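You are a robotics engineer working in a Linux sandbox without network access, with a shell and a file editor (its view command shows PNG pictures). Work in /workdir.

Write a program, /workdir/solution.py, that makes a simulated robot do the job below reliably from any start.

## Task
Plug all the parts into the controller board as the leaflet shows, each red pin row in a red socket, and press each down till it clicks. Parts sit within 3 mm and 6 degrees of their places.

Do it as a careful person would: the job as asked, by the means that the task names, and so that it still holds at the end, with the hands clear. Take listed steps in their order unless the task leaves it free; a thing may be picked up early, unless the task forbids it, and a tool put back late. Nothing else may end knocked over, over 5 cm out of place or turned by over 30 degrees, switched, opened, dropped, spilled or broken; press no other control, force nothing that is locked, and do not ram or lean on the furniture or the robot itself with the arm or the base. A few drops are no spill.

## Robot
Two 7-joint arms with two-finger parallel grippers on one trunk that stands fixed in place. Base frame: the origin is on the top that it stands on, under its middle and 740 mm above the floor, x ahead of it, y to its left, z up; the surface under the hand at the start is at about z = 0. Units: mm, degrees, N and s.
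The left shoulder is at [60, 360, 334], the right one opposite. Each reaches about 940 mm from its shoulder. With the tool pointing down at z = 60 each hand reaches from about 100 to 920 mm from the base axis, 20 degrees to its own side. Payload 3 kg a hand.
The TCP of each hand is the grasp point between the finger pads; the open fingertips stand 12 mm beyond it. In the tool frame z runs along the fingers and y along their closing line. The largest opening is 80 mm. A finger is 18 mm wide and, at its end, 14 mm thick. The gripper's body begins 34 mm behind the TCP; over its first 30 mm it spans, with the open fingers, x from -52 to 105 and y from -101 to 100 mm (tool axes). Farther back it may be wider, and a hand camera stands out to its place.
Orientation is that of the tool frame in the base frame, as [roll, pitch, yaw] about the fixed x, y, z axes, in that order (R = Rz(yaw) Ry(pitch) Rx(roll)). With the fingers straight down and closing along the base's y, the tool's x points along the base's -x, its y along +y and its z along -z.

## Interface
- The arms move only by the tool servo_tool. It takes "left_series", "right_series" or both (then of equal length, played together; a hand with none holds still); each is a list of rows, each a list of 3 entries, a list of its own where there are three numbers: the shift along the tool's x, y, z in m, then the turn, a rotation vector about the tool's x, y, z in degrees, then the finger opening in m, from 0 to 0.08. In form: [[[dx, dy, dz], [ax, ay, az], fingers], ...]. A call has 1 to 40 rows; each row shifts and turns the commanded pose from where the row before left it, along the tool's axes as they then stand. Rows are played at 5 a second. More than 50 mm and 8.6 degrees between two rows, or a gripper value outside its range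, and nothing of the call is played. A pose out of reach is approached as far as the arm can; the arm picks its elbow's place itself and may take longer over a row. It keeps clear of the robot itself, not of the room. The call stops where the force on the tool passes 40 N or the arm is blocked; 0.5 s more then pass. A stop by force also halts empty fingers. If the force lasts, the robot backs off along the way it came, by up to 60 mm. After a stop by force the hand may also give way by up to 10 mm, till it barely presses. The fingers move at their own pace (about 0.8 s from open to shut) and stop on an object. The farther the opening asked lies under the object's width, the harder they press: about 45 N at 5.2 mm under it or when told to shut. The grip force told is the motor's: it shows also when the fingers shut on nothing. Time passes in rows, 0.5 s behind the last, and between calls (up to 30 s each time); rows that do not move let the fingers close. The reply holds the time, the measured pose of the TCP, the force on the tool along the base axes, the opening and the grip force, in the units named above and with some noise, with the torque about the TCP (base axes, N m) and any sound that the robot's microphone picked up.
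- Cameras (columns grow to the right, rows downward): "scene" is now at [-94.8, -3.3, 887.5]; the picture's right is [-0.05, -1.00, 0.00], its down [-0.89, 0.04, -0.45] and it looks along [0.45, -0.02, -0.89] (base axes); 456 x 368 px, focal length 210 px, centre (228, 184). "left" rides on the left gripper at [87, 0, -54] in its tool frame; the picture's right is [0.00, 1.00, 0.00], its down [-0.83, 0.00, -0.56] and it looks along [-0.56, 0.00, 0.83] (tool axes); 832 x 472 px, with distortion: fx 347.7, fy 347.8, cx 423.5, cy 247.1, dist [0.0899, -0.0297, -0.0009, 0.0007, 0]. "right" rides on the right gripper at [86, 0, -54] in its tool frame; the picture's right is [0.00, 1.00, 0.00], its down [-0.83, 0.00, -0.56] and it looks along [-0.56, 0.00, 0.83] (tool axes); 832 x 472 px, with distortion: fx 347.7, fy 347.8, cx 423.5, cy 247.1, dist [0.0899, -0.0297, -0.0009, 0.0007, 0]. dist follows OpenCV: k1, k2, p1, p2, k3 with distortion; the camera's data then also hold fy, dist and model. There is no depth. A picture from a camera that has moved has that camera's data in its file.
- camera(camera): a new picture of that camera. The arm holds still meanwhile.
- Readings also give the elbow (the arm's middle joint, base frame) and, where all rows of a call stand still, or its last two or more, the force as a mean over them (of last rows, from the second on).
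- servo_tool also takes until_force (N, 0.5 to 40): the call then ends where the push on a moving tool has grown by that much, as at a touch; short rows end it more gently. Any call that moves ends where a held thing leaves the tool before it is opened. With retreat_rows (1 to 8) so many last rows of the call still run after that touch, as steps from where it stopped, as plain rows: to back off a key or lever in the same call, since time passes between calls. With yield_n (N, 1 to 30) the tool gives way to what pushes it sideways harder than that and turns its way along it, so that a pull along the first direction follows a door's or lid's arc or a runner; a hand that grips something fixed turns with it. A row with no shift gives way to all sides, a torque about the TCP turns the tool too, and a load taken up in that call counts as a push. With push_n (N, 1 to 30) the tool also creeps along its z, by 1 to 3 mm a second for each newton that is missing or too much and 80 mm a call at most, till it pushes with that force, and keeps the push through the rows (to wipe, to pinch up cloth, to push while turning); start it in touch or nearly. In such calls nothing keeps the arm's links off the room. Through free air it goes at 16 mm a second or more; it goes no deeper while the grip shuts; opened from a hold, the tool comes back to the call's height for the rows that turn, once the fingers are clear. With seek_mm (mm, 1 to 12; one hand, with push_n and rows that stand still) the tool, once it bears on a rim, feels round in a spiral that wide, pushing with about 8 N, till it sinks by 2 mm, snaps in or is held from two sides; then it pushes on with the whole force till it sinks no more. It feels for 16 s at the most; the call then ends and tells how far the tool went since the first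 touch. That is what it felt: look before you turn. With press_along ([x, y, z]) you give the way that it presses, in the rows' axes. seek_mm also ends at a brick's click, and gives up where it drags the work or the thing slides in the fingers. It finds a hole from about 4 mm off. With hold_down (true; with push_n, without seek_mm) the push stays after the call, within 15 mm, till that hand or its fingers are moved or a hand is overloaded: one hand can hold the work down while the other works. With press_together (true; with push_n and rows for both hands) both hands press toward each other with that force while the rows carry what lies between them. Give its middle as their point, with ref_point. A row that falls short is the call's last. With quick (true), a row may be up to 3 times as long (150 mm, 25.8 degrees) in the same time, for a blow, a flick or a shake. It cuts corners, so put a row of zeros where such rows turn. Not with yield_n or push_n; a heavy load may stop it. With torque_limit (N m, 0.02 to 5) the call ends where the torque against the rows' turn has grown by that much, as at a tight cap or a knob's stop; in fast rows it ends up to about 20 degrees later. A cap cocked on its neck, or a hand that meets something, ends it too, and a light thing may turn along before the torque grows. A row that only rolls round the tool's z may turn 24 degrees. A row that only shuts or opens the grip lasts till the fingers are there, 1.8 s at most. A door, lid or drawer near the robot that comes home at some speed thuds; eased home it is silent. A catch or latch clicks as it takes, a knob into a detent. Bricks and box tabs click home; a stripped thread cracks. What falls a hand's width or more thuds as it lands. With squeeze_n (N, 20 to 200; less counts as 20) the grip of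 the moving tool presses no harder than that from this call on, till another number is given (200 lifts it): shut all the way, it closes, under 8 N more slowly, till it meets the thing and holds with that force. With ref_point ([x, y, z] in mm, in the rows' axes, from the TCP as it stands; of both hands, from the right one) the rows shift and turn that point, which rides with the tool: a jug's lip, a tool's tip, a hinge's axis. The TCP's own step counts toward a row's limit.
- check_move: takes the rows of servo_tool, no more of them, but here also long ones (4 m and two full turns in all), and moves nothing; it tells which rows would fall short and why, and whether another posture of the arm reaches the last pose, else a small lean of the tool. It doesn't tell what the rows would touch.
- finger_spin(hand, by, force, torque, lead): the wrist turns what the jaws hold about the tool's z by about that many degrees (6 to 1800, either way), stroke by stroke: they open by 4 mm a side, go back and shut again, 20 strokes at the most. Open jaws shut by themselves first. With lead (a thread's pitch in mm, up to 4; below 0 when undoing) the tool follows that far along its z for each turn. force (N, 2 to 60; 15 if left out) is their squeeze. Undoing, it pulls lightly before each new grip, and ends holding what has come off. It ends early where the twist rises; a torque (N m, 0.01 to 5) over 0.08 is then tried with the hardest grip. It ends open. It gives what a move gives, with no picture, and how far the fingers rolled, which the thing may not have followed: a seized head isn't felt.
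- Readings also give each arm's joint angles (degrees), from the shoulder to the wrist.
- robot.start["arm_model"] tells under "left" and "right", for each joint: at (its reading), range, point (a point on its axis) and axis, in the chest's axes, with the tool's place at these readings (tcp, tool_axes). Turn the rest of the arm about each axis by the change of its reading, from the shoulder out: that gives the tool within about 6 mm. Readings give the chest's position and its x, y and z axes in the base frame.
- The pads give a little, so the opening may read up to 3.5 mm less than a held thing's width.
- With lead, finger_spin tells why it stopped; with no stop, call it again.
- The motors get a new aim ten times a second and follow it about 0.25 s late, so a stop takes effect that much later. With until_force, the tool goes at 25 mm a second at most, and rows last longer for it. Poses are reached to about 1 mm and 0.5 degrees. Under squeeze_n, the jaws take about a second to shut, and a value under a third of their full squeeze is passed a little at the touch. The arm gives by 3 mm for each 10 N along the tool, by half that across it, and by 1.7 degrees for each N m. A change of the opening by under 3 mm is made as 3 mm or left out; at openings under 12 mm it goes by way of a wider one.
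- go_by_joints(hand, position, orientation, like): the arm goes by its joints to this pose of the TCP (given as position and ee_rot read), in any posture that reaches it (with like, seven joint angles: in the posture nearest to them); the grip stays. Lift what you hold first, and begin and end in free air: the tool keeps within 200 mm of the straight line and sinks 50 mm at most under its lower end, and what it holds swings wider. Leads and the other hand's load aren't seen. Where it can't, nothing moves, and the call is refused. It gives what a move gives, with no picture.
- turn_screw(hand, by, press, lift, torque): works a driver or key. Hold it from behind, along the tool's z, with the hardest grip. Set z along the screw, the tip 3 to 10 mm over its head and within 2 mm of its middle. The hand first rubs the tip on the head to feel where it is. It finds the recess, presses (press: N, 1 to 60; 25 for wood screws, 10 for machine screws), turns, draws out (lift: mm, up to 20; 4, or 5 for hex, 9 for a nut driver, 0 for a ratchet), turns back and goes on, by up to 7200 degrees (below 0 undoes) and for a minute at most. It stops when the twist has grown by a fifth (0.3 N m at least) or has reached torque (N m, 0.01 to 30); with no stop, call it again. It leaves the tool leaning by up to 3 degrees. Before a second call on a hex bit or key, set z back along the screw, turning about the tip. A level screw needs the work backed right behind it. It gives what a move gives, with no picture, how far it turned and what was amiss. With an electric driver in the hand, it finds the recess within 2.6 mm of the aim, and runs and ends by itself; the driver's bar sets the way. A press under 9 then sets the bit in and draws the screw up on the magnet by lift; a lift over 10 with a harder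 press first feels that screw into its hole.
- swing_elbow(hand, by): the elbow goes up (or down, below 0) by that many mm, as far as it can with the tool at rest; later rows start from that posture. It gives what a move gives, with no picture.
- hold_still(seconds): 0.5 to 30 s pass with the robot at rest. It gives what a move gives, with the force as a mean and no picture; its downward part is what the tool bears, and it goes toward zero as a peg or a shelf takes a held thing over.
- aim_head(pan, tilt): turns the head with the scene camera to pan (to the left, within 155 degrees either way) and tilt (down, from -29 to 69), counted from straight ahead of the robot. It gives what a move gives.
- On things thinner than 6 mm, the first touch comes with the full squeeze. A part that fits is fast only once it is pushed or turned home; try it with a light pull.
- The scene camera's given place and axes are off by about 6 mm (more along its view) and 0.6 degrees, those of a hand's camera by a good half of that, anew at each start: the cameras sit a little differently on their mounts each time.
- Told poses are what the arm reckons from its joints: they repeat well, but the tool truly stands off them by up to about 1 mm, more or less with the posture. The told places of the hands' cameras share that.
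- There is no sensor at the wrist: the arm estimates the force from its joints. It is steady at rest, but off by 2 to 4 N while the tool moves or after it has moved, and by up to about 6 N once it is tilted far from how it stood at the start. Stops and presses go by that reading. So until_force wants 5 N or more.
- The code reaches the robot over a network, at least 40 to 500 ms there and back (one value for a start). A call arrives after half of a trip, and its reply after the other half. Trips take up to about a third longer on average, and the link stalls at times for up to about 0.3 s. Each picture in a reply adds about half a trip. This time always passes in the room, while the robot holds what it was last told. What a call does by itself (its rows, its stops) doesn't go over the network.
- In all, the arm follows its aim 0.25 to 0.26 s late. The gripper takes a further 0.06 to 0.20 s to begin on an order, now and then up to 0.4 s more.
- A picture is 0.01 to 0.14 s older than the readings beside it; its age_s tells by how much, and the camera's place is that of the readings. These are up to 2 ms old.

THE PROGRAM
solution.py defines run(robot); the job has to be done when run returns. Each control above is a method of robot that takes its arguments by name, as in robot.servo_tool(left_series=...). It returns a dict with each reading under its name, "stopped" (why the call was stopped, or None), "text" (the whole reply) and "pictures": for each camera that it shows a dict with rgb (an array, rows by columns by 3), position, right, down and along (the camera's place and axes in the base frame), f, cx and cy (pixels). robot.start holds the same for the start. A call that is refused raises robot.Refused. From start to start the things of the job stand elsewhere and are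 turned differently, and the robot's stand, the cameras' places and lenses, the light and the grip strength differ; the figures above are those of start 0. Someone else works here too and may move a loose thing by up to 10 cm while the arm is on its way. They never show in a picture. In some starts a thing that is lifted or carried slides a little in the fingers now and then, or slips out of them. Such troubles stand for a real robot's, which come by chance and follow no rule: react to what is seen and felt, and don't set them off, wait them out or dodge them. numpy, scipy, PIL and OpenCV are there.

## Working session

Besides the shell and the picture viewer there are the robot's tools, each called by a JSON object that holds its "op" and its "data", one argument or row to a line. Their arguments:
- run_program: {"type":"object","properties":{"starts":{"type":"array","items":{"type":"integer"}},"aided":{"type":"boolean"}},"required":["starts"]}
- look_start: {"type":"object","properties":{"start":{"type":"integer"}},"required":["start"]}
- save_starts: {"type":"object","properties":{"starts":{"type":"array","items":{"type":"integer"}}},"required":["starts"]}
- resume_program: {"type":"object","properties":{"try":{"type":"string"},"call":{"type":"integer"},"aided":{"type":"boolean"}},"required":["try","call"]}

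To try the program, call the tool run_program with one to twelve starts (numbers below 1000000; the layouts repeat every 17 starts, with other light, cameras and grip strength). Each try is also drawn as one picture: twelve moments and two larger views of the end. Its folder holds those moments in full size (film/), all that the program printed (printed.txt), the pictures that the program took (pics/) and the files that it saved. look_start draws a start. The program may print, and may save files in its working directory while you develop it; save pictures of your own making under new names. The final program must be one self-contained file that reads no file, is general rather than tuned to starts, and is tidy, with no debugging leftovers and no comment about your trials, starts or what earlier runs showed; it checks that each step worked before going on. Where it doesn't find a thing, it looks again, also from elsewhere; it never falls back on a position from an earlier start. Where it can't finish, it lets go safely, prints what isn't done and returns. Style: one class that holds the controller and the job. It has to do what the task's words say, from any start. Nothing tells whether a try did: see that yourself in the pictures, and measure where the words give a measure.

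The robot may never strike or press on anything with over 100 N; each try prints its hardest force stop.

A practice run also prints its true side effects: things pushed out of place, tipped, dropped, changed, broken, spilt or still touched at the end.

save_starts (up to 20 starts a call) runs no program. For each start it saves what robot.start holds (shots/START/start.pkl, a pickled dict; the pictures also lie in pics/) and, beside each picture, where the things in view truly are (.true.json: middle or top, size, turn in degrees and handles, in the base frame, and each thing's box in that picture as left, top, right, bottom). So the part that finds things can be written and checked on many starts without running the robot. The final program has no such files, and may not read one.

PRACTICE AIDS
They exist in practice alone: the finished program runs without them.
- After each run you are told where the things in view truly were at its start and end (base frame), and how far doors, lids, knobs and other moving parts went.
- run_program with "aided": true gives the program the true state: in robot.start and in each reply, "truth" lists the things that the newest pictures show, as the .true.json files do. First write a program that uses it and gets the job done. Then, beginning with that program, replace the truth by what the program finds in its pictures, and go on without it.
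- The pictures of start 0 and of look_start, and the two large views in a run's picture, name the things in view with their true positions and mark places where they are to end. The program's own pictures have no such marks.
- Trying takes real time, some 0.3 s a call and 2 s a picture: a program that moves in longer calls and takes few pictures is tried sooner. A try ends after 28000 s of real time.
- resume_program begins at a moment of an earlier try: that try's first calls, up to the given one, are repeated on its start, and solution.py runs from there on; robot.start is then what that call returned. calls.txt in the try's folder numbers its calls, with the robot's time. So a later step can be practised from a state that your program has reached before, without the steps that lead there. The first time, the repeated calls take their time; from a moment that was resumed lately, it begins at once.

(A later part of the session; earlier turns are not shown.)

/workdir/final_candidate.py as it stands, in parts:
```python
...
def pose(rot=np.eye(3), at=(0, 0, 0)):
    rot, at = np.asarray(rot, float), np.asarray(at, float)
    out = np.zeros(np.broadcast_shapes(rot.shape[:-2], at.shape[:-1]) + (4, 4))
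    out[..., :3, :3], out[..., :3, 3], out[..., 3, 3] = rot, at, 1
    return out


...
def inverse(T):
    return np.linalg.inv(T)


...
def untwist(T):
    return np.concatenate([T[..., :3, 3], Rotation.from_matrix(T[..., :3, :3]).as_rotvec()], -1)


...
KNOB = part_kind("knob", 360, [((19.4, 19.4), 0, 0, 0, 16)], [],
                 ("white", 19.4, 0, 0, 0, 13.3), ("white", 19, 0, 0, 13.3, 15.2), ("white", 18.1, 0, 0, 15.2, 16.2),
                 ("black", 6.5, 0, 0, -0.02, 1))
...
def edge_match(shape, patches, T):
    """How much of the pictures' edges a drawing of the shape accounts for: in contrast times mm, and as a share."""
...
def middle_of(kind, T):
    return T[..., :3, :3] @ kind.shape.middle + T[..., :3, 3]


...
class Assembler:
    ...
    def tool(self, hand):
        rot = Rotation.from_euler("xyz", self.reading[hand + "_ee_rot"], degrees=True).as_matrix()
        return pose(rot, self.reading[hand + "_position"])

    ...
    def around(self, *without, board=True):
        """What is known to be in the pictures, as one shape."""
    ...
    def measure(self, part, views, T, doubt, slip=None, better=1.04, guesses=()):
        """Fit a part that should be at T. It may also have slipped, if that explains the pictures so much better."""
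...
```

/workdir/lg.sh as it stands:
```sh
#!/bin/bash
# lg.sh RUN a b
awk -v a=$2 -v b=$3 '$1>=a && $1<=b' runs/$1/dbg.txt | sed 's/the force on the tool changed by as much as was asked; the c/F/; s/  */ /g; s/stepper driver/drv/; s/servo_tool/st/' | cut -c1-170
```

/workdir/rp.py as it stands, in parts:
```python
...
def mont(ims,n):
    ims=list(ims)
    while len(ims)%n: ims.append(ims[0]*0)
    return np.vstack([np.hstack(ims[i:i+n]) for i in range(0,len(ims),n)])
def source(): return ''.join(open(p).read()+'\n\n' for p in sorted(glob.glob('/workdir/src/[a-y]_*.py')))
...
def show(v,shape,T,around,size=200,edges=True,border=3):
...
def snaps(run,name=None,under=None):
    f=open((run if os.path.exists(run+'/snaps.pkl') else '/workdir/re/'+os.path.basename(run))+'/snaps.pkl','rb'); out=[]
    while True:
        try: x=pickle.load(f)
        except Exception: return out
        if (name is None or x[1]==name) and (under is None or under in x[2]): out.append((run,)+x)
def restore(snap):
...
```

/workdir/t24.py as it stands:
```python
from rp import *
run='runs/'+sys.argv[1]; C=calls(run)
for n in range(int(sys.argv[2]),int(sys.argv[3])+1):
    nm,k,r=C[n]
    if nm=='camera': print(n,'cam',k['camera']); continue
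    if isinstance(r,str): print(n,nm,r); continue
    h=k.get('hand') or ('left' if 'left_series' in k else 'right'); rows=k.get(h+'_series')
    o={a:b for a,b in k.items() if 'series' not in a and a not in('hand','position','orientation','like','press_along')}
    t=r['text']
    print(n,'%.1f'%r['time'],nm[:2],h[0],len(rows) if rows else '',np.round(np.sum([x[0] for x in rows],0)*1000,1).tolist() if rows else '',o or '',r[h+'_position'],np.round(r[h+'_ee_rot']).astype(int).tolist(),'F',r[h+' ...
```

{"op": "run_program", "data": {
  "starts": [84,85,86,87,88,89,90,91,92]
}}

```text
start 84: the program ran to its end; ended at 1890 s after 1008 calls; force stops 0; side effects: none; picture: runs/024_start84/film.png
truly, at the start (base frame, mm): stepper driver middle [411.0, 295.0, 24.0], turned -90.0 degrees; stepper driver middle [459.0, 198.0, 15.0], turned 1.0 degrees; display module middle [194.0, 219.0, 13.0], turned -90.0 degrees; controller leaflet middle [625.0, 28.0, 133.0], turned -90.0 degrees; controller board middle [333.0, 40.0, 27.0], turned -90.0 degrees; controller kit board middle [333.0, 40.0, 10.0], turned -90.0 degrees; yellow duster middle [513.0, -432.0, 23.0], its own corners [[556.0, -410.0, 1.0], [473.0, -333.0, 1.0], [529.0, -382.0, 31.0], [515.0, -518.0, 1.0]], 21% lying open
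truly, at the end (base frame, mm): stepper driver middle [376.0, 51.0, 38.0], turned -90.0 degrees; stepper driver middle [376.0, 16.0, 36.0], turned -90.0 degrees; stepper driver middle [376.0, 86.0, 38.0], turned -88.0 degrees; stepper driver middle [376.0, 121.0, 38.0], turned -90.0 degrees; processor module middle [337.0, 109.0, 34.0], turned -90.0 degrees; card reader middle [337.0, 55.0, 33.0], turned -90.0 degrees; display module middle [293.0, 91.0, 35.0], turned -90.0 degrees; heater relay middle [377.0, -35.0, 41.0], turned -89.0 degrees; red fuse middle [337.0, 19.0, 35.0], turned -90.0 degrees; blue fuse middle [338.0, -9.0, 35.0], turned -89.0 degrees; long terminal plug middle [290.0, -8.0, 35.0], turned -90.0 degrees; short terminal plug middle [337.0, -43.0, 36.0], turned -89.0 degrees; short terminal plug middle [290.0, -43.0, 35.0], turned 91.0 degrees; menu knob middle [290.0, 31.0, 40.0], turned -99.0 degrees
All parts are plugged in.
1890 14 541 [] [1, 1, 1, 2, 1, 1, 2, 1, 2, 1, 1, 1, 1, 1]

start 85: the program ran to its end; ended at 2205 s after 1088 calls; force stops 0; side effects: none; picture: runs/024_start85/film.png
truly, at the start (base frame, mm): stepper driver middle [411.0, 295.0, 24.0], turned -90.0 degrees; stepper driver middle [492.0, 163.0, 7.0], turned 45.0 degrees; stepper driver middle [434.0, 61.0, 17.0], turned -82.0 degrees; display module middle [247.0, 262.0, 22.0], turned -90.0 degrees; heater relay middle [478.0, -93.0, 13.0], turned -171.0 degrees; red fuse middle [425.0, -102.0, 12.0], turned -87.0 degrees; controller leaflet middle [612.0, 46.0, 133.0], turned -89.0 degrees; yellow duster middle [513.0, -432.0, 23.0], its own corners [[556.0, -410.0, 1.0], [473.0, -333.0, 1.0], [529.0, -382.0, 31.0], [515.0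, -518.0, 1.0]], 21% lying open; controller board middle [333.0, 40.0, 27.0], turned -90.0 degrees; controller kit board middle [333.0, 40.0, 10.0], turned -90.0 degrees
truly, at the end (base frame, mm): stepper driver middle [377.0, 15.0, 37.0], turned -90.0 degrees; stepper driver middle [377.0, 50.0, 37.0], turned -89.0 degrees; stepper driver middle [377.0, 85.0, 37.0], turned -89.0 degrees; stepper driver middle [377.0, 120.0, 37.0], turned -89.0 degrees; processor module middle [337.0, 108.0, 34.0], turned -90.0 degrees; card reader middle [338.0, 54.0, 32.0], turned -90.0 degrees; display module middle [293.0, 90.0, 34.0], turned -90.0 degrees; heater relay middle [376.0, -36.0, 42.0], turned 90.0 degrees; red fuse middle [338.0, 18.0, 35.0], turned -90.0 degrees; blue fuse middle [338.0, -10.0, 35.0], turned -90.0 degrees; long terminal plug middle [291.0, -9.0, 35.0], turned 90.0 degrees; short terminal plug middle [291.0, -44.0, 35.0], turned 91.0 degrees; short terminal plug middle [338.0, -44.0, 35.0], turned 91.0 degrees; menu knob middle [291.0, 30.0, 40.0], turned -91.0 degrees
All parts are plugged in.
2205 14 651 [] [1, 1, 1, 1, 3, 1, 1, 2, 2, 1, 1, 1, 1, 1]

start 86: the program ran to its end; ended at 1741 s after 874 calls; force stops 1, the hardest at 40 N; side effects: none; picture: runs/024_start86/film.png
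truly, at the start (base frame, mm): stepper driver middle [474.0, 311.0, 7.0], turned -151.0 degrees; processor module middle [303.0, 268.0, 20.0], turned -90.0 degrees; card reader middle [475.0, -230.0, 11.0], turned 95.0 degrees; display module middle [247.0, 262.0, 22.0], turned -90.0 degrees; heater relay middle [415.0, -150.0, 28.0], turned -90.0 degrees; red fuse middle [484.0, -90.0, 2.0], turned 44.0 degrees; long terminal plug middle [299.0, -153.0, 22.0], turned -90.0 degrees; controller leaflet middle [614.0, 42.0, 133.0], turned -91.0 degrees; controller board middle [333.0, 40.0, 27.0], turned -90.0 degrees; controller kit board middle [333.0, 40.0, 10.0], turned -90.0 degrees; yellow duster middle [513.0, -432.0, 23.0], its own corners [[556.0, -410.0, 1.0], [474.0, -333.0, 1.0], [529.0, -382.0, 31.0], [515.0, -518.0, 1.0]], 21% lying open
truly, at the end (base frame, mm): stepper driver middle [376.0, 16.0, 36.0], turned -90.0 degrees; stepper driver middle [376.0, 51.0, 37.0], turned -91.0 degrees; stepper driver middle [376.0, 86.0, 37.0], turned -90.0 degrees; processor module middle [337.0, 109.0, 34.0], turned -90.0 degrees; card reader middle [337.0, 55.0, 32.0], turned -90.0 degrees; display module middle [293.0, 91.0, 34.0], turned -90.0 degrees; heater relay middle [376.0, -35.0, 41.0], turned -90.0 degrees; red fuse middle [337.0, 19.0, 35.0], turned 90.0 degrees; blue fuse middle [337.0, -9.0, 36.0], turned -91.0 degrees; long terminal plug middle [290.0, -7.0, 36.0], turned -90.0 degrees; short terminal plug middle [290.0, -43.0, 35.0], turned 89.0 degrees; short terminal plug middle [337.0, -43.0, 35.0], turned 90.0 degrees; menu knob middle [290.0, 31.0, 40.0], turned -90.0 degrees
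All parts are plugged in.
1741 14 476 [] [1, 1, 1, 1, 1, 1, 1, 1, 1, 2, 1, 1, 1, 1]

start 87: the program ran to its end; ended at 1520 s after 868 calls; force stops 1, the hardest at 40 N; side effects: none; picture: runs/024_start87/film.png
truly, at the start (base frame, mm): stepper driver middle [411.0, 140.0, 24.0], turned -90.0 degrees; card reader middle [473.0, -326.0, 11.0], turned -82.0 degrees; display module middle [247.0, 162.0, 22.0], turned -90.0 degrees; heater relay middle [470.0, -203.0, 19.0], turned 0.0 degrees; blue fuse middle [400.0, -192.0, 12.0], turned -61.0 degrees; controller leaflet middle [619.0, -47.0, 133.0], turned -90.0 degrees; controller board middle [333.0, -60.0, 27.0], turned -90.0 degrees; controller kit board middle [333.0, -60.0, 10.0], turned -90.0 degrees; yellow duster middle [513.0, -532.0, 23.0], its own corners [[556.0, -510.0, 1.0], [474.0, -433.0, 1.0], [529.0, -482.0, 31.0], [515.0, -618.0, 1.0]], 21% lying open
truly, at the end (base frame, mm): stepper driver middle [376.0, -85.0, 37.0], turned -90.0 degrees; stepper driver middle [376.0, 20.0, 37.0], turned -90.0 degrees; stepper driver middle [376.0, -15.0, 37.0], turned -90.0 degrees; stepper driver middle [376.0, -50.0, 37.0], turned -90.0 degrees; processor module middle [337.0, 8.0, 33.0], turned -90.0 degrees; card reader middle [337.0, -46.0, 32.0], turned -89.0 degrees; display module middle [293.0, -10.0, 34.0], turned -90.0 degrees; heater relay middle [376.0, -137.0, 41.0], turned -90.0 degrees; red fuse middle [337.0, -82.0, 35.0], turned -90.0 degrees; blue fuse middle [337.0, -110.0, 35.0], turned -90.0 degrees; long terminal plug middle [290.0, -109.0, 35.0], turned -89.0 degrees; short terminal plug middle [290.0, -144.0, 35.0], turned 90.0 degrees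; menu knob middle [290.0, -70.0, 40.0], turned -89.0 degrees
All parts are plugged in.
1520 14 455 [] [1, 1, 1, 1, 1, 1, 1, 1, 1, 1, 1, 1, 1, 1]

start 88: the program ran to its end; ended at 1732 s after 935 calls; force stops 0; side effects: none; picture: runs/024_start88/film.png
truly, at the start (base frame, mm): display module middle [247.0, 162.0, 22.0], turned -90.0 degrees; heater relay middle [443.0, -197.0, 23.0], turned -41.0 degrees; controller leaflet middle [617.0, -64.0, 133.0], turned -93.0 degrees; yellow duster middle [513.0, -532.0, 23.0], its own corners [[556.0, -510.0, 1.0], [473.0, -433.0, 1.0], [529.0, -482.0, 31.0], [515.0, -618.0, 1.0]], 21% lying open
truly, at the end (base frame, mm): stepper driver middle [376.0, -16.0, 37.0], turned -90.0 degrees; stepper driver middle [376.0, 19.0, 37.0], turned -90.0 degrees; stepper driver middle [377.0, -51.0, 37.0], turned -90.0 degrees; stepper driver middle [377.0, -86.0, 36.0], turned -90.0 degrees; processor module middle [337.0, 7.0, 33.0], turned -90.0 degrees; card reader middle [337.0, -47.0, 32.0], turned -90.0 degrees; display module middle [293.0, -11.0, 34.0], turned -90.0 degrees; heater relay middle [377.0, -137.0, 41.0], turned 90.0 degrees; red fuse middle [338.0, -83.0, 35.0], turned 92.0 degrees; blue fuse middle [338.0, -111.0, 35.0], turned -89.0 degrees; long terminal plug middle [291.0, -109.0, 35.0], turned -90.0 degrees; short terminal plug middle [338.0, -145.0, 35.0], turned 90.0 degrees; short terminal plug middle [291.0, -145.0, 35.0], turned 90.0 degrees; menu knob middle [291.0, -71.0, 40.0], turned -90.0 degrees
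All parts are plugged in.
1732 14 474 [] [1, 1, 1, 1, 1, 1, 2, 1, 1, 1, 1, 2, 2, 1]

start 89: the program ran to its end; ended at 1514 s after 801 calls; force stops 0; side effects: none; picture: runs/024_start89/film.png
truly, at the start (base frame, mm): stepper driver middle [460.0, 462.0, 9.0], turned 89.0 degrees; stepper driver middle [449.0, 295.0, 17.0], turned 89.0 degrees; stepper driver middle [467.0, 403.0, 11.0], turned 0.0 degrees; stepper driver middle [511.0, 153.0, 7.0], turned 13.0 degrees; display module middle [247.0, 362.0, 22.0], turned -90.0 degrees; heater relay middle [415.0, -50.0, 28.0], turned -90.0 degrees; controller leaflet middle [622.0, 160.0, 133.0], turned -89.0 degrees; yellow duster middle [513.0, -332.0, 23.0], its own corners [[556.0, -310.0, 1.0], [474.0, -233.0, 1.0], [529.0, -282.0, 31.0], [515.0, -418.0, 1.0]], 21% lying open; controller board middle [333.0, 140.0, 27.0], turned -90.0 degrees; controller kit board middle [333.0, 140.0, 10.0], turned -90.0 degrees
truly, at the end (base frame, mm): stepper driver middle [377.0, 151.0, 37.0], turned -90.0 degrees; stepper driver middle [378.0, 221.0, 37.0], turned -90.0 degrees; stepper driver middle [377.0, 185.0, 37.0], turned -90.0 degrees; stepper driver middle [377.0, 115.0, 37.0], turned -90.0 degrees; processor module middle [338.0, 208.0, 34.0], turned -89.0 degrees; card reader middle [338.0, 155.0, 32.0], turned -90.0 degrees; display module middle [295.0, 191.0, 35.0], turned -90.0 degrees; heater relay middle [377.0, 64.0, 41.0], turned -90.0 degrees; red fuse middle [338.0, 119.0, 35.0], turned -90.0 degrees; blue fuse middle [338.0, 91.0, 35.0], turned -90.0 degrees; long terminal plug middle [291.0, 93.0, 36.0], turned -91.0 degrees; short terminal plug middle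 [338.0, 57.0, 35.0], turned 90.0 degrees; short terminal plug middle [291.0, 57.0, 35.0], turned 88.0 degrees; menu knob middle [291.0, 131.0, 40.0], turned -90.0 degrees
All parts are plugged in.
1514 14 382 [] [1, 1, 1, 1, 1, 1, 1, 1, 1, 1, 1, 1, 1, 1]

start 90: the program ran to its end; ended at 1590 s after 929 calls; force stops 0; side effects: none; picture: runs/024_start90/film.png
truly, at the start (base frame, mm): stepper driver middle [438.0, 378.0, 7.0], turned 30.0 degrees; processor module middle [303.0, 268.0, 20.0], turned -90.0 degrees; display module middle [247.0, 262.0, 22.0], turned -90.0 degrees; heater relay middle [487.0, -92.0, 13.0], turned -30.0 degrees; controller leaflet middle [614.0, 36.0, 133.0], turned -89.0 degrees
truly, at the end (base frame, mm): stepper driver middle [378.0, 15.0, 38.0], turned -90.0 degrees; stepper driver middle [377.0, 50.0, 38.0], turned -90.0 degrees; stepper driver middle [377.0, 85.0, 37.0], turned -90.0 degrees; processor module middle [338.0, 108.0, 34.0], turned -89.0 degrees; card reader middle [338.0, 54.0, 32.0], turned -90.0 degrees; display module middle [294.0, 90.0, 34.0], turned -90.0 degrees; heater relay middle [377.0, -36.0, 42.0], turned -90.0 degrees; red fuse middle [338.0, 18.0, 35.0], turned -90.0 degrees; blue fuse middle [338.0, -10.0, 35.0], turned -90.0 degrees; long terminal plug middle [291.0, -8.0, 35.0], turned -91.0 degrees; short terminal plug middle [338.0, -44.0, 35.0], turned -91.0 degrees; short terminal plug middle [291.0, -44.0, 35.0], turned 89.0 degrees; menu knob middle [291.0, 30.0, 40.0], turned -90.0 degrees
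All parts are plugged in.
1590 14 464 [] [1, 1, 1, 1, 1, 1, 1, 1, 2, 1, 1, 1, 1, 1]

start 91: the program ran to its end; ended at 1713 s after 978 calls; force stops 0; side effects: none; picture: runs/024_start91/film.png
truly, at the start (base frame, mm): stepper driver middle [468.0, 123.0, 7.0], turned -12.0 degrees; processor module middle [253.0, 218.0, 20.0], turned -90.0 degrees; display module middle [197.0, 212.0, 22.0], turned -90.0 degrees; heater relay middle [365.0, -200.0, 28.0], turned -90.0 degrees; blue fuse middle [393.0, -28.0, 12.0], turned -138.0 degrees; controller leaflet middle [581.0, -3.0, 133.0], turned -90.0 degrees; controller board middle [283.0, -10.0, 27.0], turned -90.0 degrees; controller kit board middle [283.0, -10.0, 10.0], turned -90.0 degrees
truly, at the end (base frame, mm): stepper driver middle [327.0, 0.0, 37.0], turned -90.0 degrees; stepper driver middle [328.0, 35.0, 37.0], turned -91.0 degrees; stepper driver middle [328.0, 70.0, 37.0], turned -91.0 degrees; stepper driver middle [327.0, -35.0, 37.0], turned -91.0 degrees; processor module middle [289.0, 59.0, 33.0], turned -91.0 degrees; card reader middle [288.0, 4.0, 32.0], turned -91.0 degrees; display module middle [245.0, 41.0, 35.0], turned -91.0 degrees; heater relay middle [326.0, -86.0, 41.0], turned -90.0 degrees; red fuse middle [288.0, -32.0, 35.0], turned 89.0 degrees; blue fuse middle [288.0, -60.0, 35.0], turned -90.0 degrees; long terminal plug middle [240.0, -57.0, 35.0], turned -91.0 degrees; short terminal plug middle [287.0, -93.0, 36.0], turned 88.0 degrees; short terminal plug middle [240.0, -93.0, 35.0], turned 89.0 degrees; menu knob middle [241.0, -19.0, 40.0], turned -91.0 degrees
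All parts are plugged in.
1713 14 480 [] [1, 1, 1, 1, 1, 1, 1, 1, 1, 1, 1, 1, 1, 1]

start 92: the program ran to its end; ended at 1992 s after 1151 calls; force stops 2, the hardest at 53 N; side effects: none; picture: runs/024_start92/film.png
truly, at the start (base frame, mm): stepper driver middle [472.0, 200.0, 10.0], turned -179.0 degrees; display module middle [247.0, 262.0, 22.0], turned -90.0 degrees; red fuse middle [490.0, 69.0, 2.0], turned -141.0 degrees; controller leaflet middle [624.0, 34.0, 133.0], turned -88.0 degrees; yellow duster middle [513.0, -432.0, 23.0], its own corners [[556.0, -410.0, 1.0], [473.0, -333.0, 1.0], [529.0, -382.0, 31.0], [515.0, -518.0, 1.0]], 21% lying open
truly, at the end (base frame, mm): stepper driver middle [377.0, 15.0, 38.0], turned -89.0 degrees; stepper driver middle [376.0, 85.0, 37.0], turned -90.0 degrees; stepper driver middle [376.0, 50.0, 37.0], turned -90.0 degrees; stepper driver middle [376.0, 120.0, 37.0], turned -90.0 degrees; processor module middle [337.0, 108.0, 33.0], turned -90.0 degrees; card reader middle [337.0, 54.0, 33.0], turned -90.0 degrees; display module middle [293.0, 90.0, 35.0], turned -90.0 degrees; heater relay middle [376.0, -36.0, 41.0], turned -90.0 degrees; red fuse middle [338.0, 18.0, 35.0], turned -90.0 degrees; blue fuse middle [338.0, -10.0, 35.0], turned -90.0 degrees; long terminal plug middle [290.0, -8.0, 35.0], turned -90.0 degrees; short terminal plug middle [291.0, -45.0, 35.0], turned 91.0 degrees; short terminal plug middle [338.0, -44.0, 35.0], turned 90.0 degrees; menu knob middle [290.0, 30.0, 40.0], turned -91.0 degrees
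All parts are plugged in.
1992 14 707 [] [1, 1, 1, 1, 1, 1, 2, 1, 3, 2, 1, 3, 1, 1]
```

```bash
cd /workdir; ./sb.sh 024 2>&1 | cut -c1-400; n=$(grep 'FIT 13' runs/024_start84/dbg.txt | head -1 | awk '{print $1}'); ./lg.sh 024_start84 $n 1010 | cut -c1-160 | grep -v -e '! st F' | head -48; sed -n 60,200p src/c_colours.py | grep -n -i -A7 -e 'knob' -e relay | head -70
```

```text
== 84: 267  slip | 514  slip | 626  it has to be laid down where the fi | 
== 85: 396  no grip on it suits its socket | 415  it has been moved | 593  it has to be laid down where the fi | 678  it has to be laid down where the fi | 
== 86: 347 ! servo_tool HIT | 574  it has to be laid down where the fi | 
== 87: 322 ! servo_tool HIT | 
== 88: 410  slip | 733  slip | 822  slip | 
== 89: 
== 90: 539  it has to be laid down where the fi | 
== 91: 
== 92: 469 ! servo_tool HIT | 471  slip | 597  it has to be laid down where the fi | 625  slip | 647 ! servo_tool HIT | 705  it has been moved | 920 start_afresh | 956  the arm finds no way to it | 979  it has to be laid down where the fi | 
 921 1750.5 measure 1 d [0.1, -0.2, 0.3] 1.2 deg e51.0 sh0.72 m0.1 sp0.1 seen1.04 lead0
 921 1750.5 stands long terminal plug [view] -> 0.40 (0.4)
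 921 1750.5 FIT 13 knob
 929 1763.1 inspect knob <[246.1, -151.9, 19.4] z[0.01, 0.01, 1.0] y-89> lead0 True (4)
 929 1763.1 choose_grip knob left [y19/31 a0 tip[0, 0, 7] sk0 c0.5] (2)
 935 1776.6 measure 1 d [0.6, -0.2, -0.1] 0.3 deg e17.3 sh0.51 m0.9 sp0.0 seen1.02 lead0
 938 1782.0 reach None dz 0.0
 939 1783.0 grasp left w 18.5 39.8 F [0.9, 1.7, 1.0] short [-0.5, 0.3, 0.2]
 944 1788.6 measure 1 d [0.3, -1.0, 0.3] 6.9 deg e11.8 sh0.30 m1.7 sp0.3 seen1.11 lead0
 947 1792.9 measure 1 d [-0.1, -0.1, 0.1] 1.9 deg e13.2 sh0.31 m-0.4 sp0.3 seen1.09 lead0
 947 1792.9 board [0.3, 1.1, -0.7] sh0.60
 950 1798.9 board [0.2, 0.2, 0.0] sh0.56
 955 1805.0 press 15 from [-0.3, -0.3, 12.2] to [-0.1, -0.1, 12.2] F [2.0, 0.3, 1.4]
 956 1808.0 ! st it sank and bears again, or is held from two sides; the comm 
 956 1808.0 seek 1.5 from [-0.1, -0.1, 12.2] to [1.1, -0.2, 4.9] F [1.8, 0.1, 1.9]
 962 1813.8 press 35 from [1.1, -0.2, 4.9] to [0.7, -0.0, 3.8] F [1.4, -1.3, 1.2]
 964 1814.6 measure 1 d [0.0, -0.1, -0.2] 0.5 deg e3.7 sh0.19 m-2.1 sp0.3 seen1.02 lead0
 968 1826.0 side_view left -> [view] (1.7)
 968 1826.0 measure 2 d [0.3, 1.1, 1.6] 7.4 deg e3.4 sh0.20 m-2.0 sp0.4 seen0.63 lead0
 968 1826.0 examine SETBACK it cannot be made out in the fingers
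 968 1826.0 push_in True from [1.5, 0.0, 45.6] to [0.4, -0.0, 4.0] F [1.4, 0.2, 1.9]
 972 1833.5 measure 1 d [-0.1, -1.5, 2.1] 2.1 deg e47.5 sh0.69 m0.3 sp0.0 seen1.04 lead0
 972 1833.5 stands knob [view] -> 2.08 (0.4)
 980 1847.3 ! st None heard: snap
 981 1848.1 press 35 click from [-0.2, -0.1, 18.1] to [-0.6, 0.1, 16.9] F [1.1, -1.6, 1.8]
 983 1850.4 press_home knob -> None (0.2)
 989 1855.7 measure 2 d [-0.7, -0.3, 0.5] 0.7 deg e45.2 sh0.63 m0.9 sp0.0 seen1.00 lead0
 989 1855.7 stands knob [view view] -> 0.54 (0.8)
1002 1868.8 measure 3 d [-1.0, 0.2, 1.0] 1.4 deg e83.2 sh0.69 m1.1 sp0.1 seen1.00 lead1496
1002 1868.8 stands processor [view view view] -> 0.96 (1.2)
1002 1868.8 measure 3 d [-0.3, -0.4, 0.0] 1.4 deg e34.7 sh0.48 m0.7 sp0.1 seen1.12 lead0
1002 1868.8 stands relay [view view view] -> 0.45 (1.7)
1002 1868.8 measure 3 d [-0.6, -0.6, 0.7] 0.2 deg e39.6 sh0.68 m0.4 sp0.1 seen1.03 lead0
1002 1868.8 stands long terminal plug [view view view] -> 0.66 (1.0)
1002 1868.8 measure 3 d [-1.0, -0.0, 0.6] 1.1 deg e83.0 sh0.70 m1.4 sp0.1 seen1.07 lead572
1002 1868.8 stands card reader [view view view] -> 0.64 (1.0)
1002 1868.8 measure 3 d [-0.9, -0.1, 0.4] 0.4 deg e24.5 sh0.61 m0.9 sp0.0 seen1.01 lead0
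1002 1868.8 stands red fuse [view view view] -> 0.41 (0.5)
1002 1868.8 measure 3 d [-1.5, 0.1, -0.0] 0.4 deg e31.1 sh0.52 m0.6 sp0.1 seen0.69 lead232
1002 1868.8 stands drv [view view view] -> 0.14 (0.7)
1002 1868.8 measure 3 d [-0.5, -0.1, 0.2] 0.7 deg e24.9 sh0.65 m0.5 sp0.1 seen1.05 lead0
1002 1868.8 stands blue fuse [view view view] -> 0.22 (0.4)
1002 1868.8 measure 3 d [-0.5, -0.1, 0.8] 1.0 deg e22.8 sh0.59 m0.3 sp0.0 seen1.10 lead0
1002 1868.8 stands short terminal plug [view view view] -> 0.77 (1.0)
1002 1868.8 measure 3 d [-0.9, -0.1, 1.0] 1.7 deg e42.3 sh0.62 m0.6 sp0.2 seen0.68 lead262
1002 1868.8 stands drv [view view view] -> 0.99 (0.9)
1002 1868.8 measure 3 d [-1.1, 0.1, 1.1] 0.8 deg e46.1 sh0.58 m0.7 sp0.1 seen1.10 lead391
1002 1868.8 stands drv [view view view] -> 1.14 (1.0)
105:RELAY = part_kind(
106:    "relay", 2, [((26, 26), 0, 0, 0, 25)], [((0.8, 17.2), row(2, 16), 0, -7, 0)],
107-    ("slate", (25.6, 25.6), 0, 0, 0, 25.1), ("metal", (0.8, 5.2), row(2, 16), row(2, 11.8), -7.2, 0),
108-    ("metal", (17.2, 2.6), 0, 0, 24, 25.12))
109-RED_FUSE, BLUE_FUSE = fuse_kind("red"), fuse_kind("blue")
110-SHORT_PLUG, LONG_PLUG = plug_kind("short terminal plug", 3), plug_kind("long terminal plug", 6)
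111:KNOB = part_kind("knob", 360, [((19.4, 19.4), 0, 0, 0, 16)], [],
112-                 ("white", 19.4, 0, 0, 0, 13.3), ("white", 19, 0, 0, 13.3, 15.2), ("white", 18.1, 0, 0, 15.2, 16.2),
113-                 ("black", 6.5, 0, 0, -0.02, 1))
114:KINDS = (DISPLAY, RELAY, CARD, PROCESSOR, LONG_PLUG, SHORT_PLUG, DRIVER, KNOB, RED_FUSE, BLUE_FUSE)
115-
116-# The places on the board, in the order of the leaflet's steps
117-STEPS = [*[(DRIVER, x, 44) for x in (-80, -45, -10, 25)], (CARD, -14, 5), (PROCESSOR, -68, 5), (DISPLAY, -50, -39),
118:         (RELAY, 76, 44), (BLUE_FUSE, 50, 5), (RED_FUSE, 22, 5), (SHORT_PLUG, 84, 5), (SHORT_PLUG, 84, -42),
119:         (LONG_PLUG, 48, -42), (KNOB, 10, -42)]
120-BOARD = shape_of(
121-    ("ply", (220, 148), 0, 0, MAT, 16.2), ("pcb", (204, 132), 0, 0, PCB - 1.6, PCB),
122-    *[piece for x, y, half in [*[(x, y, 6.35) for _, x, y in STEPS[:4]], (-14, 5, 11.43), (-50, -39, 37)]
123-      for piece in pin_rows(8, (x - half, y), (x + half, y), socket_strip)],
124-    *pin_rows(15, (-68, 12.62), (-68, -2.62), socket_strip),
125-    *socket_block("black", "black", (6.9, 22.8), (3.5, 19.8), 76 + row(2, 16), 44),
126-    *socket_block("red", "black", (7.5, 20.8), (2.8, 16.5), 22, 5),
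```

View /workdir/runs/024_start86/film.png

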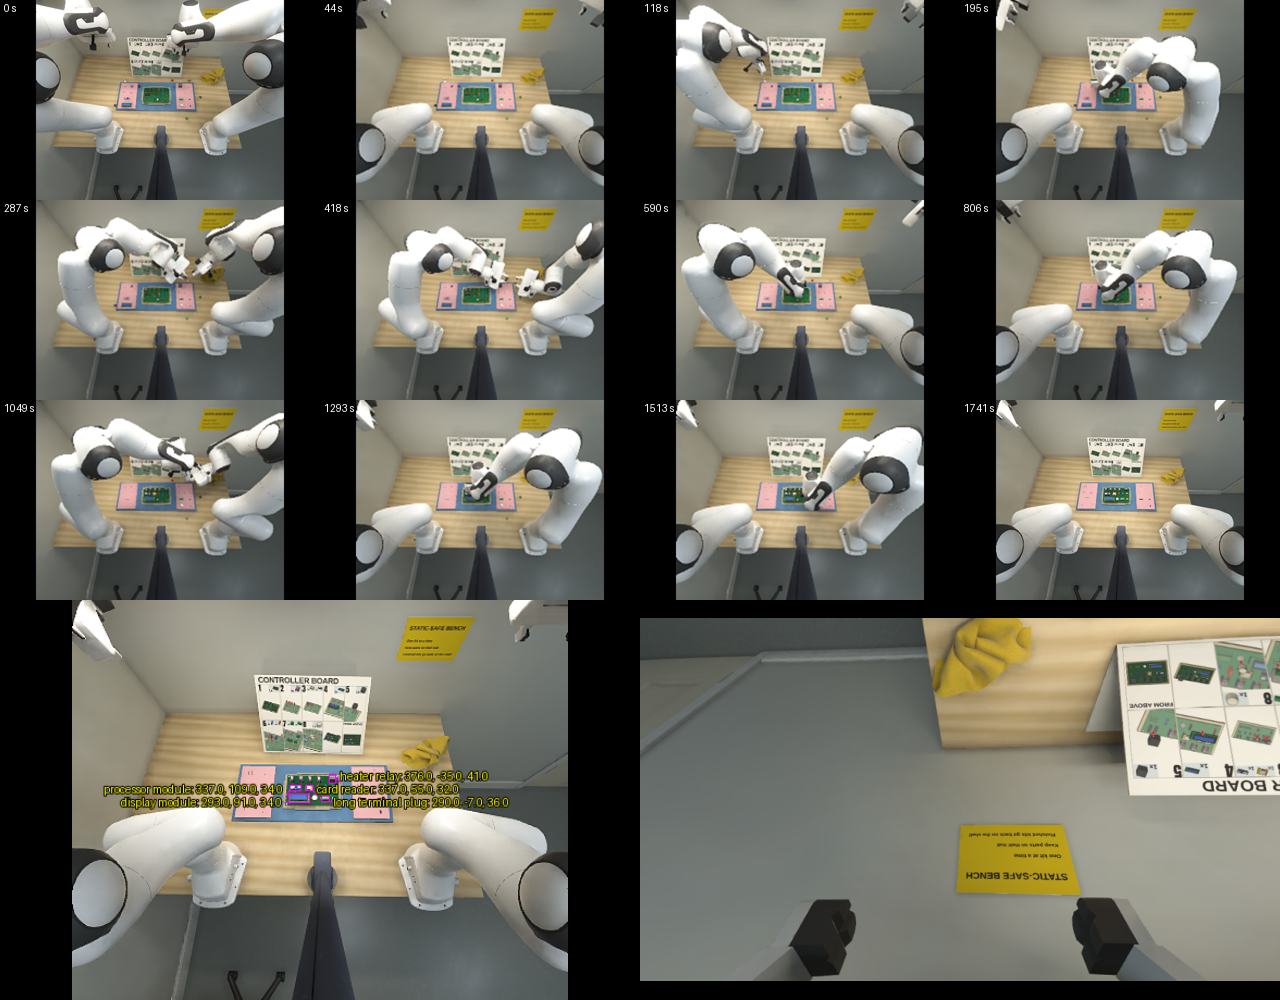

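```bash
cd /workdir; export OMP_NUM_THREADS=1 OPENBLAS_NUM_THREADS=1; cat vs.py; for s in 84 86 87 90; do echo $s $(grep camera runs/024_start$s/calls.txt | tail -6 | awk '{print $1}'); done
```

```text
# zoomed crops round a world point: vs.py RUN:n:x,y,z ...
from rp import *
import json
ims=[]
for a in sys.argv[1:]:
    run,n,p=a.split(':'); run='runs/'+run; n=int(n); p=np.array([float(v) for v in p.split(',')]); C=calls(run)
    while C[n][0]!='camera': n+=1
    f=picfile(run,n,C[n][1]['camera']); j=json.load(open(f[:-4]+'.json')); im=cv2.imread(f)
    d=p-np.array(j['position']); u=423+348*d@j['right']/(d@j['along']); v=247+348*d@j['down']/(d@j['along'])
    im=cv2.getRectSubPix(im,(130,130),(float(u),float(v)))[::-1,::-1].copy(); im=((im/255.)**.7*255).astype(np.uint8)
    im=cv2.resize(im,None,fx=3,fy=3,interpolation=cv2.INTER_CUBIC); cv2.putText(im,run[-2:]+':'+str(n),(5,20),0,.7,(0,255,255),2); ims.append(im)
cv2.imwrite('/tmp/a.png',mont(ims,min(4,len(ims))))
84 985 988 991 995 998 1001
86 841 853 856 859 862 866
87 835 848 851 855 858 862
90 894 910 913 916 919 923
```

```bash
cd /workdir; export OMP_NUM_THREADS=1 OPENBLAS_NUM_THREADS=1; python3 vs.py 024_start84:972:290,31,42 024_start84:985:290,31,42 024_start84:988:290,31,42 024_start84:935:246,-152,30 024_start86:856:376,100,37 024_start90:913:377,100,37 024_start87:858:337,-144,35 024_start85:1076:376,-36,45; ls runs/024_start84/pics | wc -l
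```

```text
370
```

View /tmp/a.png

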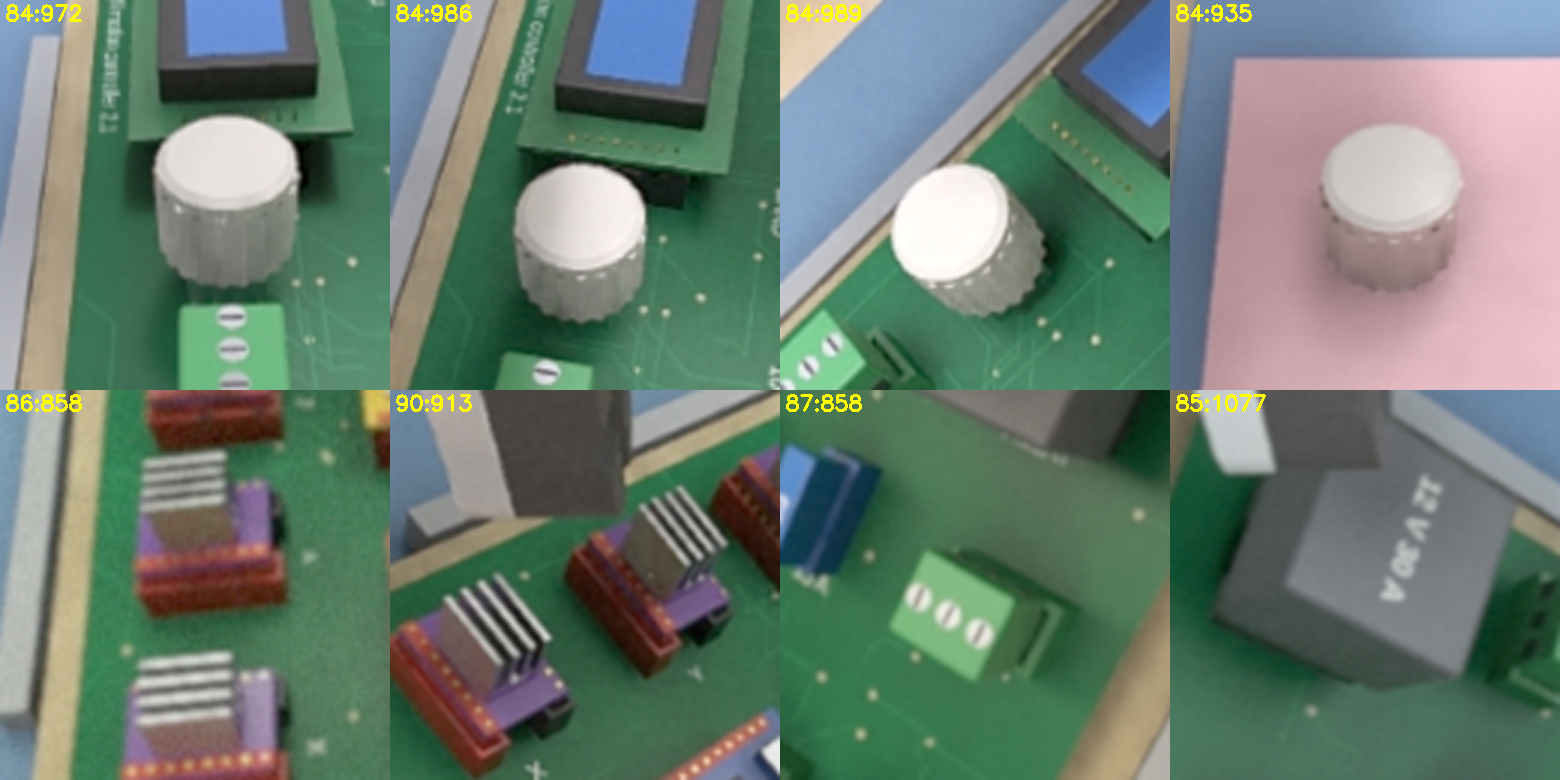

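```bash
cd /workdir; export OMP_NUM_THREADS=1 OPENBLAS_NUM_THREADS=1; for d in runs/020_start* runs/023_start7[789] runs/023_start8* runs/024_start*; do echo -n "${d: -2}: "; sed -n '/FIT 13/,/stands/p' $d/dbg.txt | awk '/measure/{printf "m%s(%s°,%s) ",$4,$9,$12} /side_view/{printf "SV "} /press 15/{printf "P15%s ",$0~/click/?"!":""} /seek/{printf "SEEK%s ",$0~/click/?"!":""} /press 35/{printf "P35%s ",$0~/click/?"!":""} /push_in False/{printf "MISS "} /SETBACK/{printf "SB "}' | cut -c1-230; done; ./lg.sh 024_start92 625 660 | cut -c1-170;  python3 t24.py 024_start92 641 650 | cut -c1-240; python3 t24.py 024_start92 465 471 | cut -c1-240
```

```text
61: m1(0.3°,sh0.39) m1(1.8°,sh0.23) SV m1(1.8°,sh0.23) m1(4.9°,sh0.24) SV m1(4.9°,sh0.24) P15 P35 m1(1.0°,sh0.15) SV m1(1.0°,sh0.15) SB m1(0.7°,sh0.69) 
62: m1(0.2°,sh0.32) m1(3.2°,sh0.15) SV m2(2.5°,sh0.26) m1(1.6°,sh0.25) SV m2(1.5°,sh0.28) P15! m1(0.2°,sh0.56) 
63: m1(0.5°,sh0.15) m1(6.0°,sh0.16) SV m2(5.7°,sh0.28) m1(1.1°,sh0.26) P15 P35! m1(0.4°,sh0.64) 
64: m1(0.2°,sh0.09) m1(5.8°,sh0.18) SV m2(5.4°,sh0.27) m1(0.9°,sh0.28) P15! m1(0.3°,sh0.59) 
65: m1(0.5°,sh0.39) m1(1.5°,sh0.14) SV m1(1.5°,sh0.14) m2(1.0°,sh0.28) m1(0.0°,sh0.36) m2(2.0°,sh0.27) m2(2.0°,sh0.14) m1(0.0°,sh0.30) m2(1.7°,sh0.17) SB SB SB m1(1.2°,sh-0.06) m1(1.4°,sh0.29) m2(177.4°,sh0.31) m2(6.1°,sh0.28) m1(0.0°
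66: m1(1.1°,sh0.17) m1(5.0°,sh0.17) SV m2(4.3°,sh0.24) m1(0.8°,sh0.28) P15 SEEK P35! m1(0.3°,sh0.57) 
67: m1(0.9°,sh0.29) m1(5.7°,sh0.17) SV m2(5.7°,sh0.27) m1(0.8°,sh0.27) P15 P35! m1(0.5°,sh0.60) 
68: 77: m1(0.8°,sh0.46) m1(7.5°,sh0.16) SV m1(7.5°,sh0.16) m1(1.5°,sh0.21) SV m1(1.5°,sh0.21) P15 P35! m1(1.5°,sh0.59) 
78: m1(0.3°,sh0.33) m1(5.8°,sh0.18) SV m2(5.6°,sh0.31) m1(0.7°,sh0.31) P15 P35! m1(1.3°,sh0.58) 
79: m1(0.4°,sh0.54) m1(7.6°,sh0.25) SV m1(7.6°,sh0.25) m1(2.1°,sh0.22) SV m1(2.1°,sh0.22) P15 P35! m1(1.1°,sh0.64) 
80: m1(0.3°,sh0.30) m1(6.6°,sh0.20) SV m2(5.5°,sh0.26) m1(1.0°,sh0.29) P15 P35! m1(0.9°,sh0.61) 
81: m1(0.3°,sh0.22) m1(6.0°,sh0.18) SV m2(5.4°,sh0.28) m1(1.1°,sh0.26) P15 P35! m1(1.4°,sh0.60) 
82: m1(0.7°,sh0.53) m1(7.8°,sh0.25) SV m1(7.8°,sh0.25) m2(5.1°,sh0.21) m1(0.0°,sh0.23) m2(7.2°,sh0.53) m2(1.2°,sh0.27) m1(0.0°,sh0.31) m2(1.9°,sh0.20) m1(7.5°,sh0.19) SV m2(5.3°,sh0.27) P15 P35! m1(1.2°,sh0.57) 
83: m1(0.7°,sh0.26) m1(6.0°,sh0.23) SV m2(5.2°,sh0.31) m1(1.0°,sh0.31) P15 P35! m1(1.4°,sh0.65) 
84: m1(0.3°,sh0.51) m1(6.9°,sh0.30) m1(1.9°,sh0.31) P15 SEEK P35 m1(0.5°,sh0.19) SV m2(7.4°,sh0.20) SB m1(2.1°,sh0.69) 
85: m1(0.4°,sh0.37) m1(5.5°,sh0.23) SV m2(4.3°,sh0.27) m1(1.5°,sh0.36) P15 P35! m1(1.3°,sh0.67) 
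86: m1(0.4°,sh0.28) m1(6.0°,sh0.18) SV m2(4.8°,sh0.24) m1(1.6°,sh0.33) P15! m1(1.0°,sh0.68) 
87: m1(0.4°,sh0.23) m1(3.6°,sh0.18) SV m2(3.1°,sh0.23) m1(1.5°,sh0.31) P15 P35! m1(1.6°,sh0.58) 
88: m1(0.4°,sh0.25) m1(3.1°,sh0.20) SV m2(2.4°,sh0.28) m1(0.9°,sh0.33) P15! m1(1.4°,sh0.62) 
89: m1(0.4°,sh0.36) m1(6.1°,sh0.19) SV m2(5.4°,sh0.29) m1(1.8°,sh0.34) P15! m1(1.0°,sh0.54) 
90: m1(0.5°,sh0.21) m1(6.5°,sh0.22) SV m2(5.1°,sh0.25) m1(1.0°,sh0.35) P15 P35! m1(1.4°,sh0.63) 
91: m1(0.3°,sh0.55) m1(7.4°,sh0.34) m1(1.2°,sh0.30) P15 P35! m1(1.0°,sh0.67) 
92: m1(0.4°,sh0.32) m1(6.5°,sh0.22) SV m2(4.7°,sh0.28) m1(0.4°,sh0.25) SV m2(0.4°,sh0.29) P15! m1(0.9°,sh0.67) 
 625 1076.2 ! go_by_joints the held thing left the tool; the commanded pose is now the 
 625 1076.2 travel SETBACK it slips out of the fingers
 625 1076.2 hand_over SETBACK it slips out of the fingers
 625 1076.2 fit SETBACK it slips out of the fingers
 633 1085.4 take_stock [view view] -> None (3.2)
 633 1085.4 forget blue fuse [389.7, -174.7, 99.4] -> None (3.4)
 633 1085.4 FIT 8 blue fuse
 639 1094.7 inspect blue fuse <[389.6, -170.0, 21.2] z[0.7, 0.72, 0.06] y-133> lead0 True (2)
 639 1094.7 choose_grip blue fuse right [y18/32 a86 tip[-1, 0, -4] sk0 c2.0] (21)
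 644 1122.5 measure 1 d [-0.3, 0.0, 0.1] 0.6 deg e34.6 sh0.74 m2.5 sp0.0 seen1.01 lead0
 647 1128.2 ! st the force on the tool passed its limit at 40 N (the readings 
 648 1129.0 reach 0.70 dz 0.3
 649 1130.0 grasp right w 17.4 37.8 F [0.9, 1.7, -0.3] short [0.4, -0.4, -0.0]
 654 1135.2 measure 1 d [-0.1, -0.1, 0.0] 0.6 deg e23.5 sh0.57 m1.5 sp0.1 seen1.26 lead0
 654 1135.2 choose_meeting right [y18/29 a5 tip[-3, 0, 9] sk0 c1.7] (4)
641 1120.6 go r    [387.3, -172.6, 151.5] [180, 0, -134] F [-0.2, 0.9, -2.0] w 32.1  
642 1121.8 go r    [387.2, -172.6, 81.8] [180, 0, -134] F [-0.2, 1.7, 0.2] w 32.1  
643 1122.5 se r 1 [0, 0, 0]  [387.2, -172.6, 81.8] [180, 0, -134] F [-0.3, 1.7, 0.1] w 32.1  
644 cam right
645 1123.6 se r 1 [0.8, 0.2, -2.0]  [386.5, -172.9, 83.7] [180, 0, -134] F [1.1, 2.7, 0.0] w 32.1  
646 1126.2 se r 10 [0.0, -0.0, 48.0] {'until_force': 9} [386.4, -172.7, 35.4] [-180, 0, -135] F [-1.8, 0.2, -2.2] w 32.1  
647 1128.2 se r 7 [0.0, -0.0, 6.2] {'until_force': 6} [386.7, -172.5, 31.4] [-180, 0, -135] F [0.2, 2.3, 0.1] w 32.1 stopped in row 7 (right hand): the force on the tool passed  
648 1129.0 se r 1 [0.3, -0.1, -0.7]  [386.6, -172.2, 32.0] [-180, 0, -135] F [-0.2, 0.3, -1.5] w 32.1  
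649 1130.0 se r 1 [0, 0, 0]  [386.6, -172.2, 32.1] [-180, 0, -134] F [0.9, 1.7, -0.3] w 17.4  
650 1131.5 se r 5 [-0.4, 0.4, -7.0] {'until_force': 10} [386.5, -172.1, 38.7] [-180, 0, -134] F [-0.6, 2.8, -2.4] w 17.4  
465 800.9 se r 5 [0.6, 0.1, -6.4] {'until_force': 10} [246.8, 261.6, 40.7] [-180, -5, 180] F [0.9, 1.1, -0.4] w 62.8 stopped in row 5 (right hand): the force on the tool changed 
466 803.0 se r 8 [0.2, 0.3, -3.5]  [246.8, 261.5, 41.1] [180, -5, -180] F [0.8, 2.2, -6.9] w 62.8  
467 803.8 se r 1 [-0.2, -0.4, 3.1]  [246.8, 261.6, 41.3] [179, -5, 180] F [0.8, 3.6, -2.3] w 62.8  
468 805.5 se r 4 [0.4, 0.4, -5.9] {'until_force': 10} [246.8, 268.1, 48.2] [178, -5, -180] F [-0.9, 17.3, 3.1] w 46.3 stopped in row 4 (right hand): the force on the tool changed 
469 806.3 se r 10 [0.2, -6.1, -3.6]  [247.1, 278.8, 60.0] [177, -5, -180] F [-2.1, 1.3, 1.1] w 0.0 stopped in row 2 (right hand): the force on the tool passed  
470 807.8 se r 5 [0.6, 0.4, -7.0] {'until_force': 10} [247.2, 279.6, 67.1] [177, -5, -180] F [-1.5, 1.8, -0.7] w 0.0  
471 810.0 se r 4 [3.6, 2.3, -44.8]  [246.4, 280.3, 112.6] [177, -5, -180] F [1.3, 1.4, -1.4] w 0.0  
```

```bash
cd /workdir; export OMP_NUM_THREADS=1 OPENBLAS_NUM_THREADS=1; cat > t71.py <<'E'
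from rp import *
exec(source())
np.set_printoptions(suppress=True,precision=1)
ims=[]
for run in sys.argv[1:]:
    run='runs/'+run
    X=[x for x in snaps(run,'measure','examine')]
    got=0
    for x in X[-6:]:
        s,a,k=restore(x)
        if a[0].kind is not KNOB or len(a[1])<2 or got: continue
        got=1; part,views,T=a[:3]; hand=views[0].hand; tool=s.tool(hand)
        f=s.measure(*a,**k); d=untwist(inverse(tool)@f.pose@inverse(T)@tool)
        print(run[-2:],x[1],'mid move',(inverse(tool)[:3,:3]@(middle_of(KNOB,f.pose)-middle_of(KNOB,T))),'rot',np.degrees(d[3:]),'e %.1f vs %.1f'%(f.edges,edge_match(KNOB.shape,f.patches,T)[0]), 'bottom',inverse(tool)[:3,:3]@(f.pose-T)[:3,3])
        for v in views: ims+=[show(v,KNOB.shape,T,s.around(part),260,False),show(v,KNOB.shape,T,s.around(part),260),show(v,KNOB.shape,f.pose,s.around(part),260)]
cv2.imwrite('/tmp/a.png',mont(ims,6))
E
python3 t71.py 023_start83 023_start80 024_start90 024_start89
```

```text
83 900 mid move [-0.2 -0.   0.1] rot [-0.6  5.1 -0.2] e 10.7 vs 11.5 bottom [0.5 0.1 0.1]
80 903 mid move [-0.2  0.3 -0.2] rot [-0.6  5.5 -0.1] e 7.9 vs 8.0 bottom [ 0.6  0.4 -0.3]
90 888 mid move [-0.7  0.2  0.2] rot [-0.6  5.1  0.2] e 7.2 vs 6.1 bottom [0.1 0.3 0.1]
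89 763 mid move [-0.1  0.1 -0.6] rot [0.  5.4 0. ] e 6.0 vs 3.8 bottom [ 0.7  0.1 -0.6]
```

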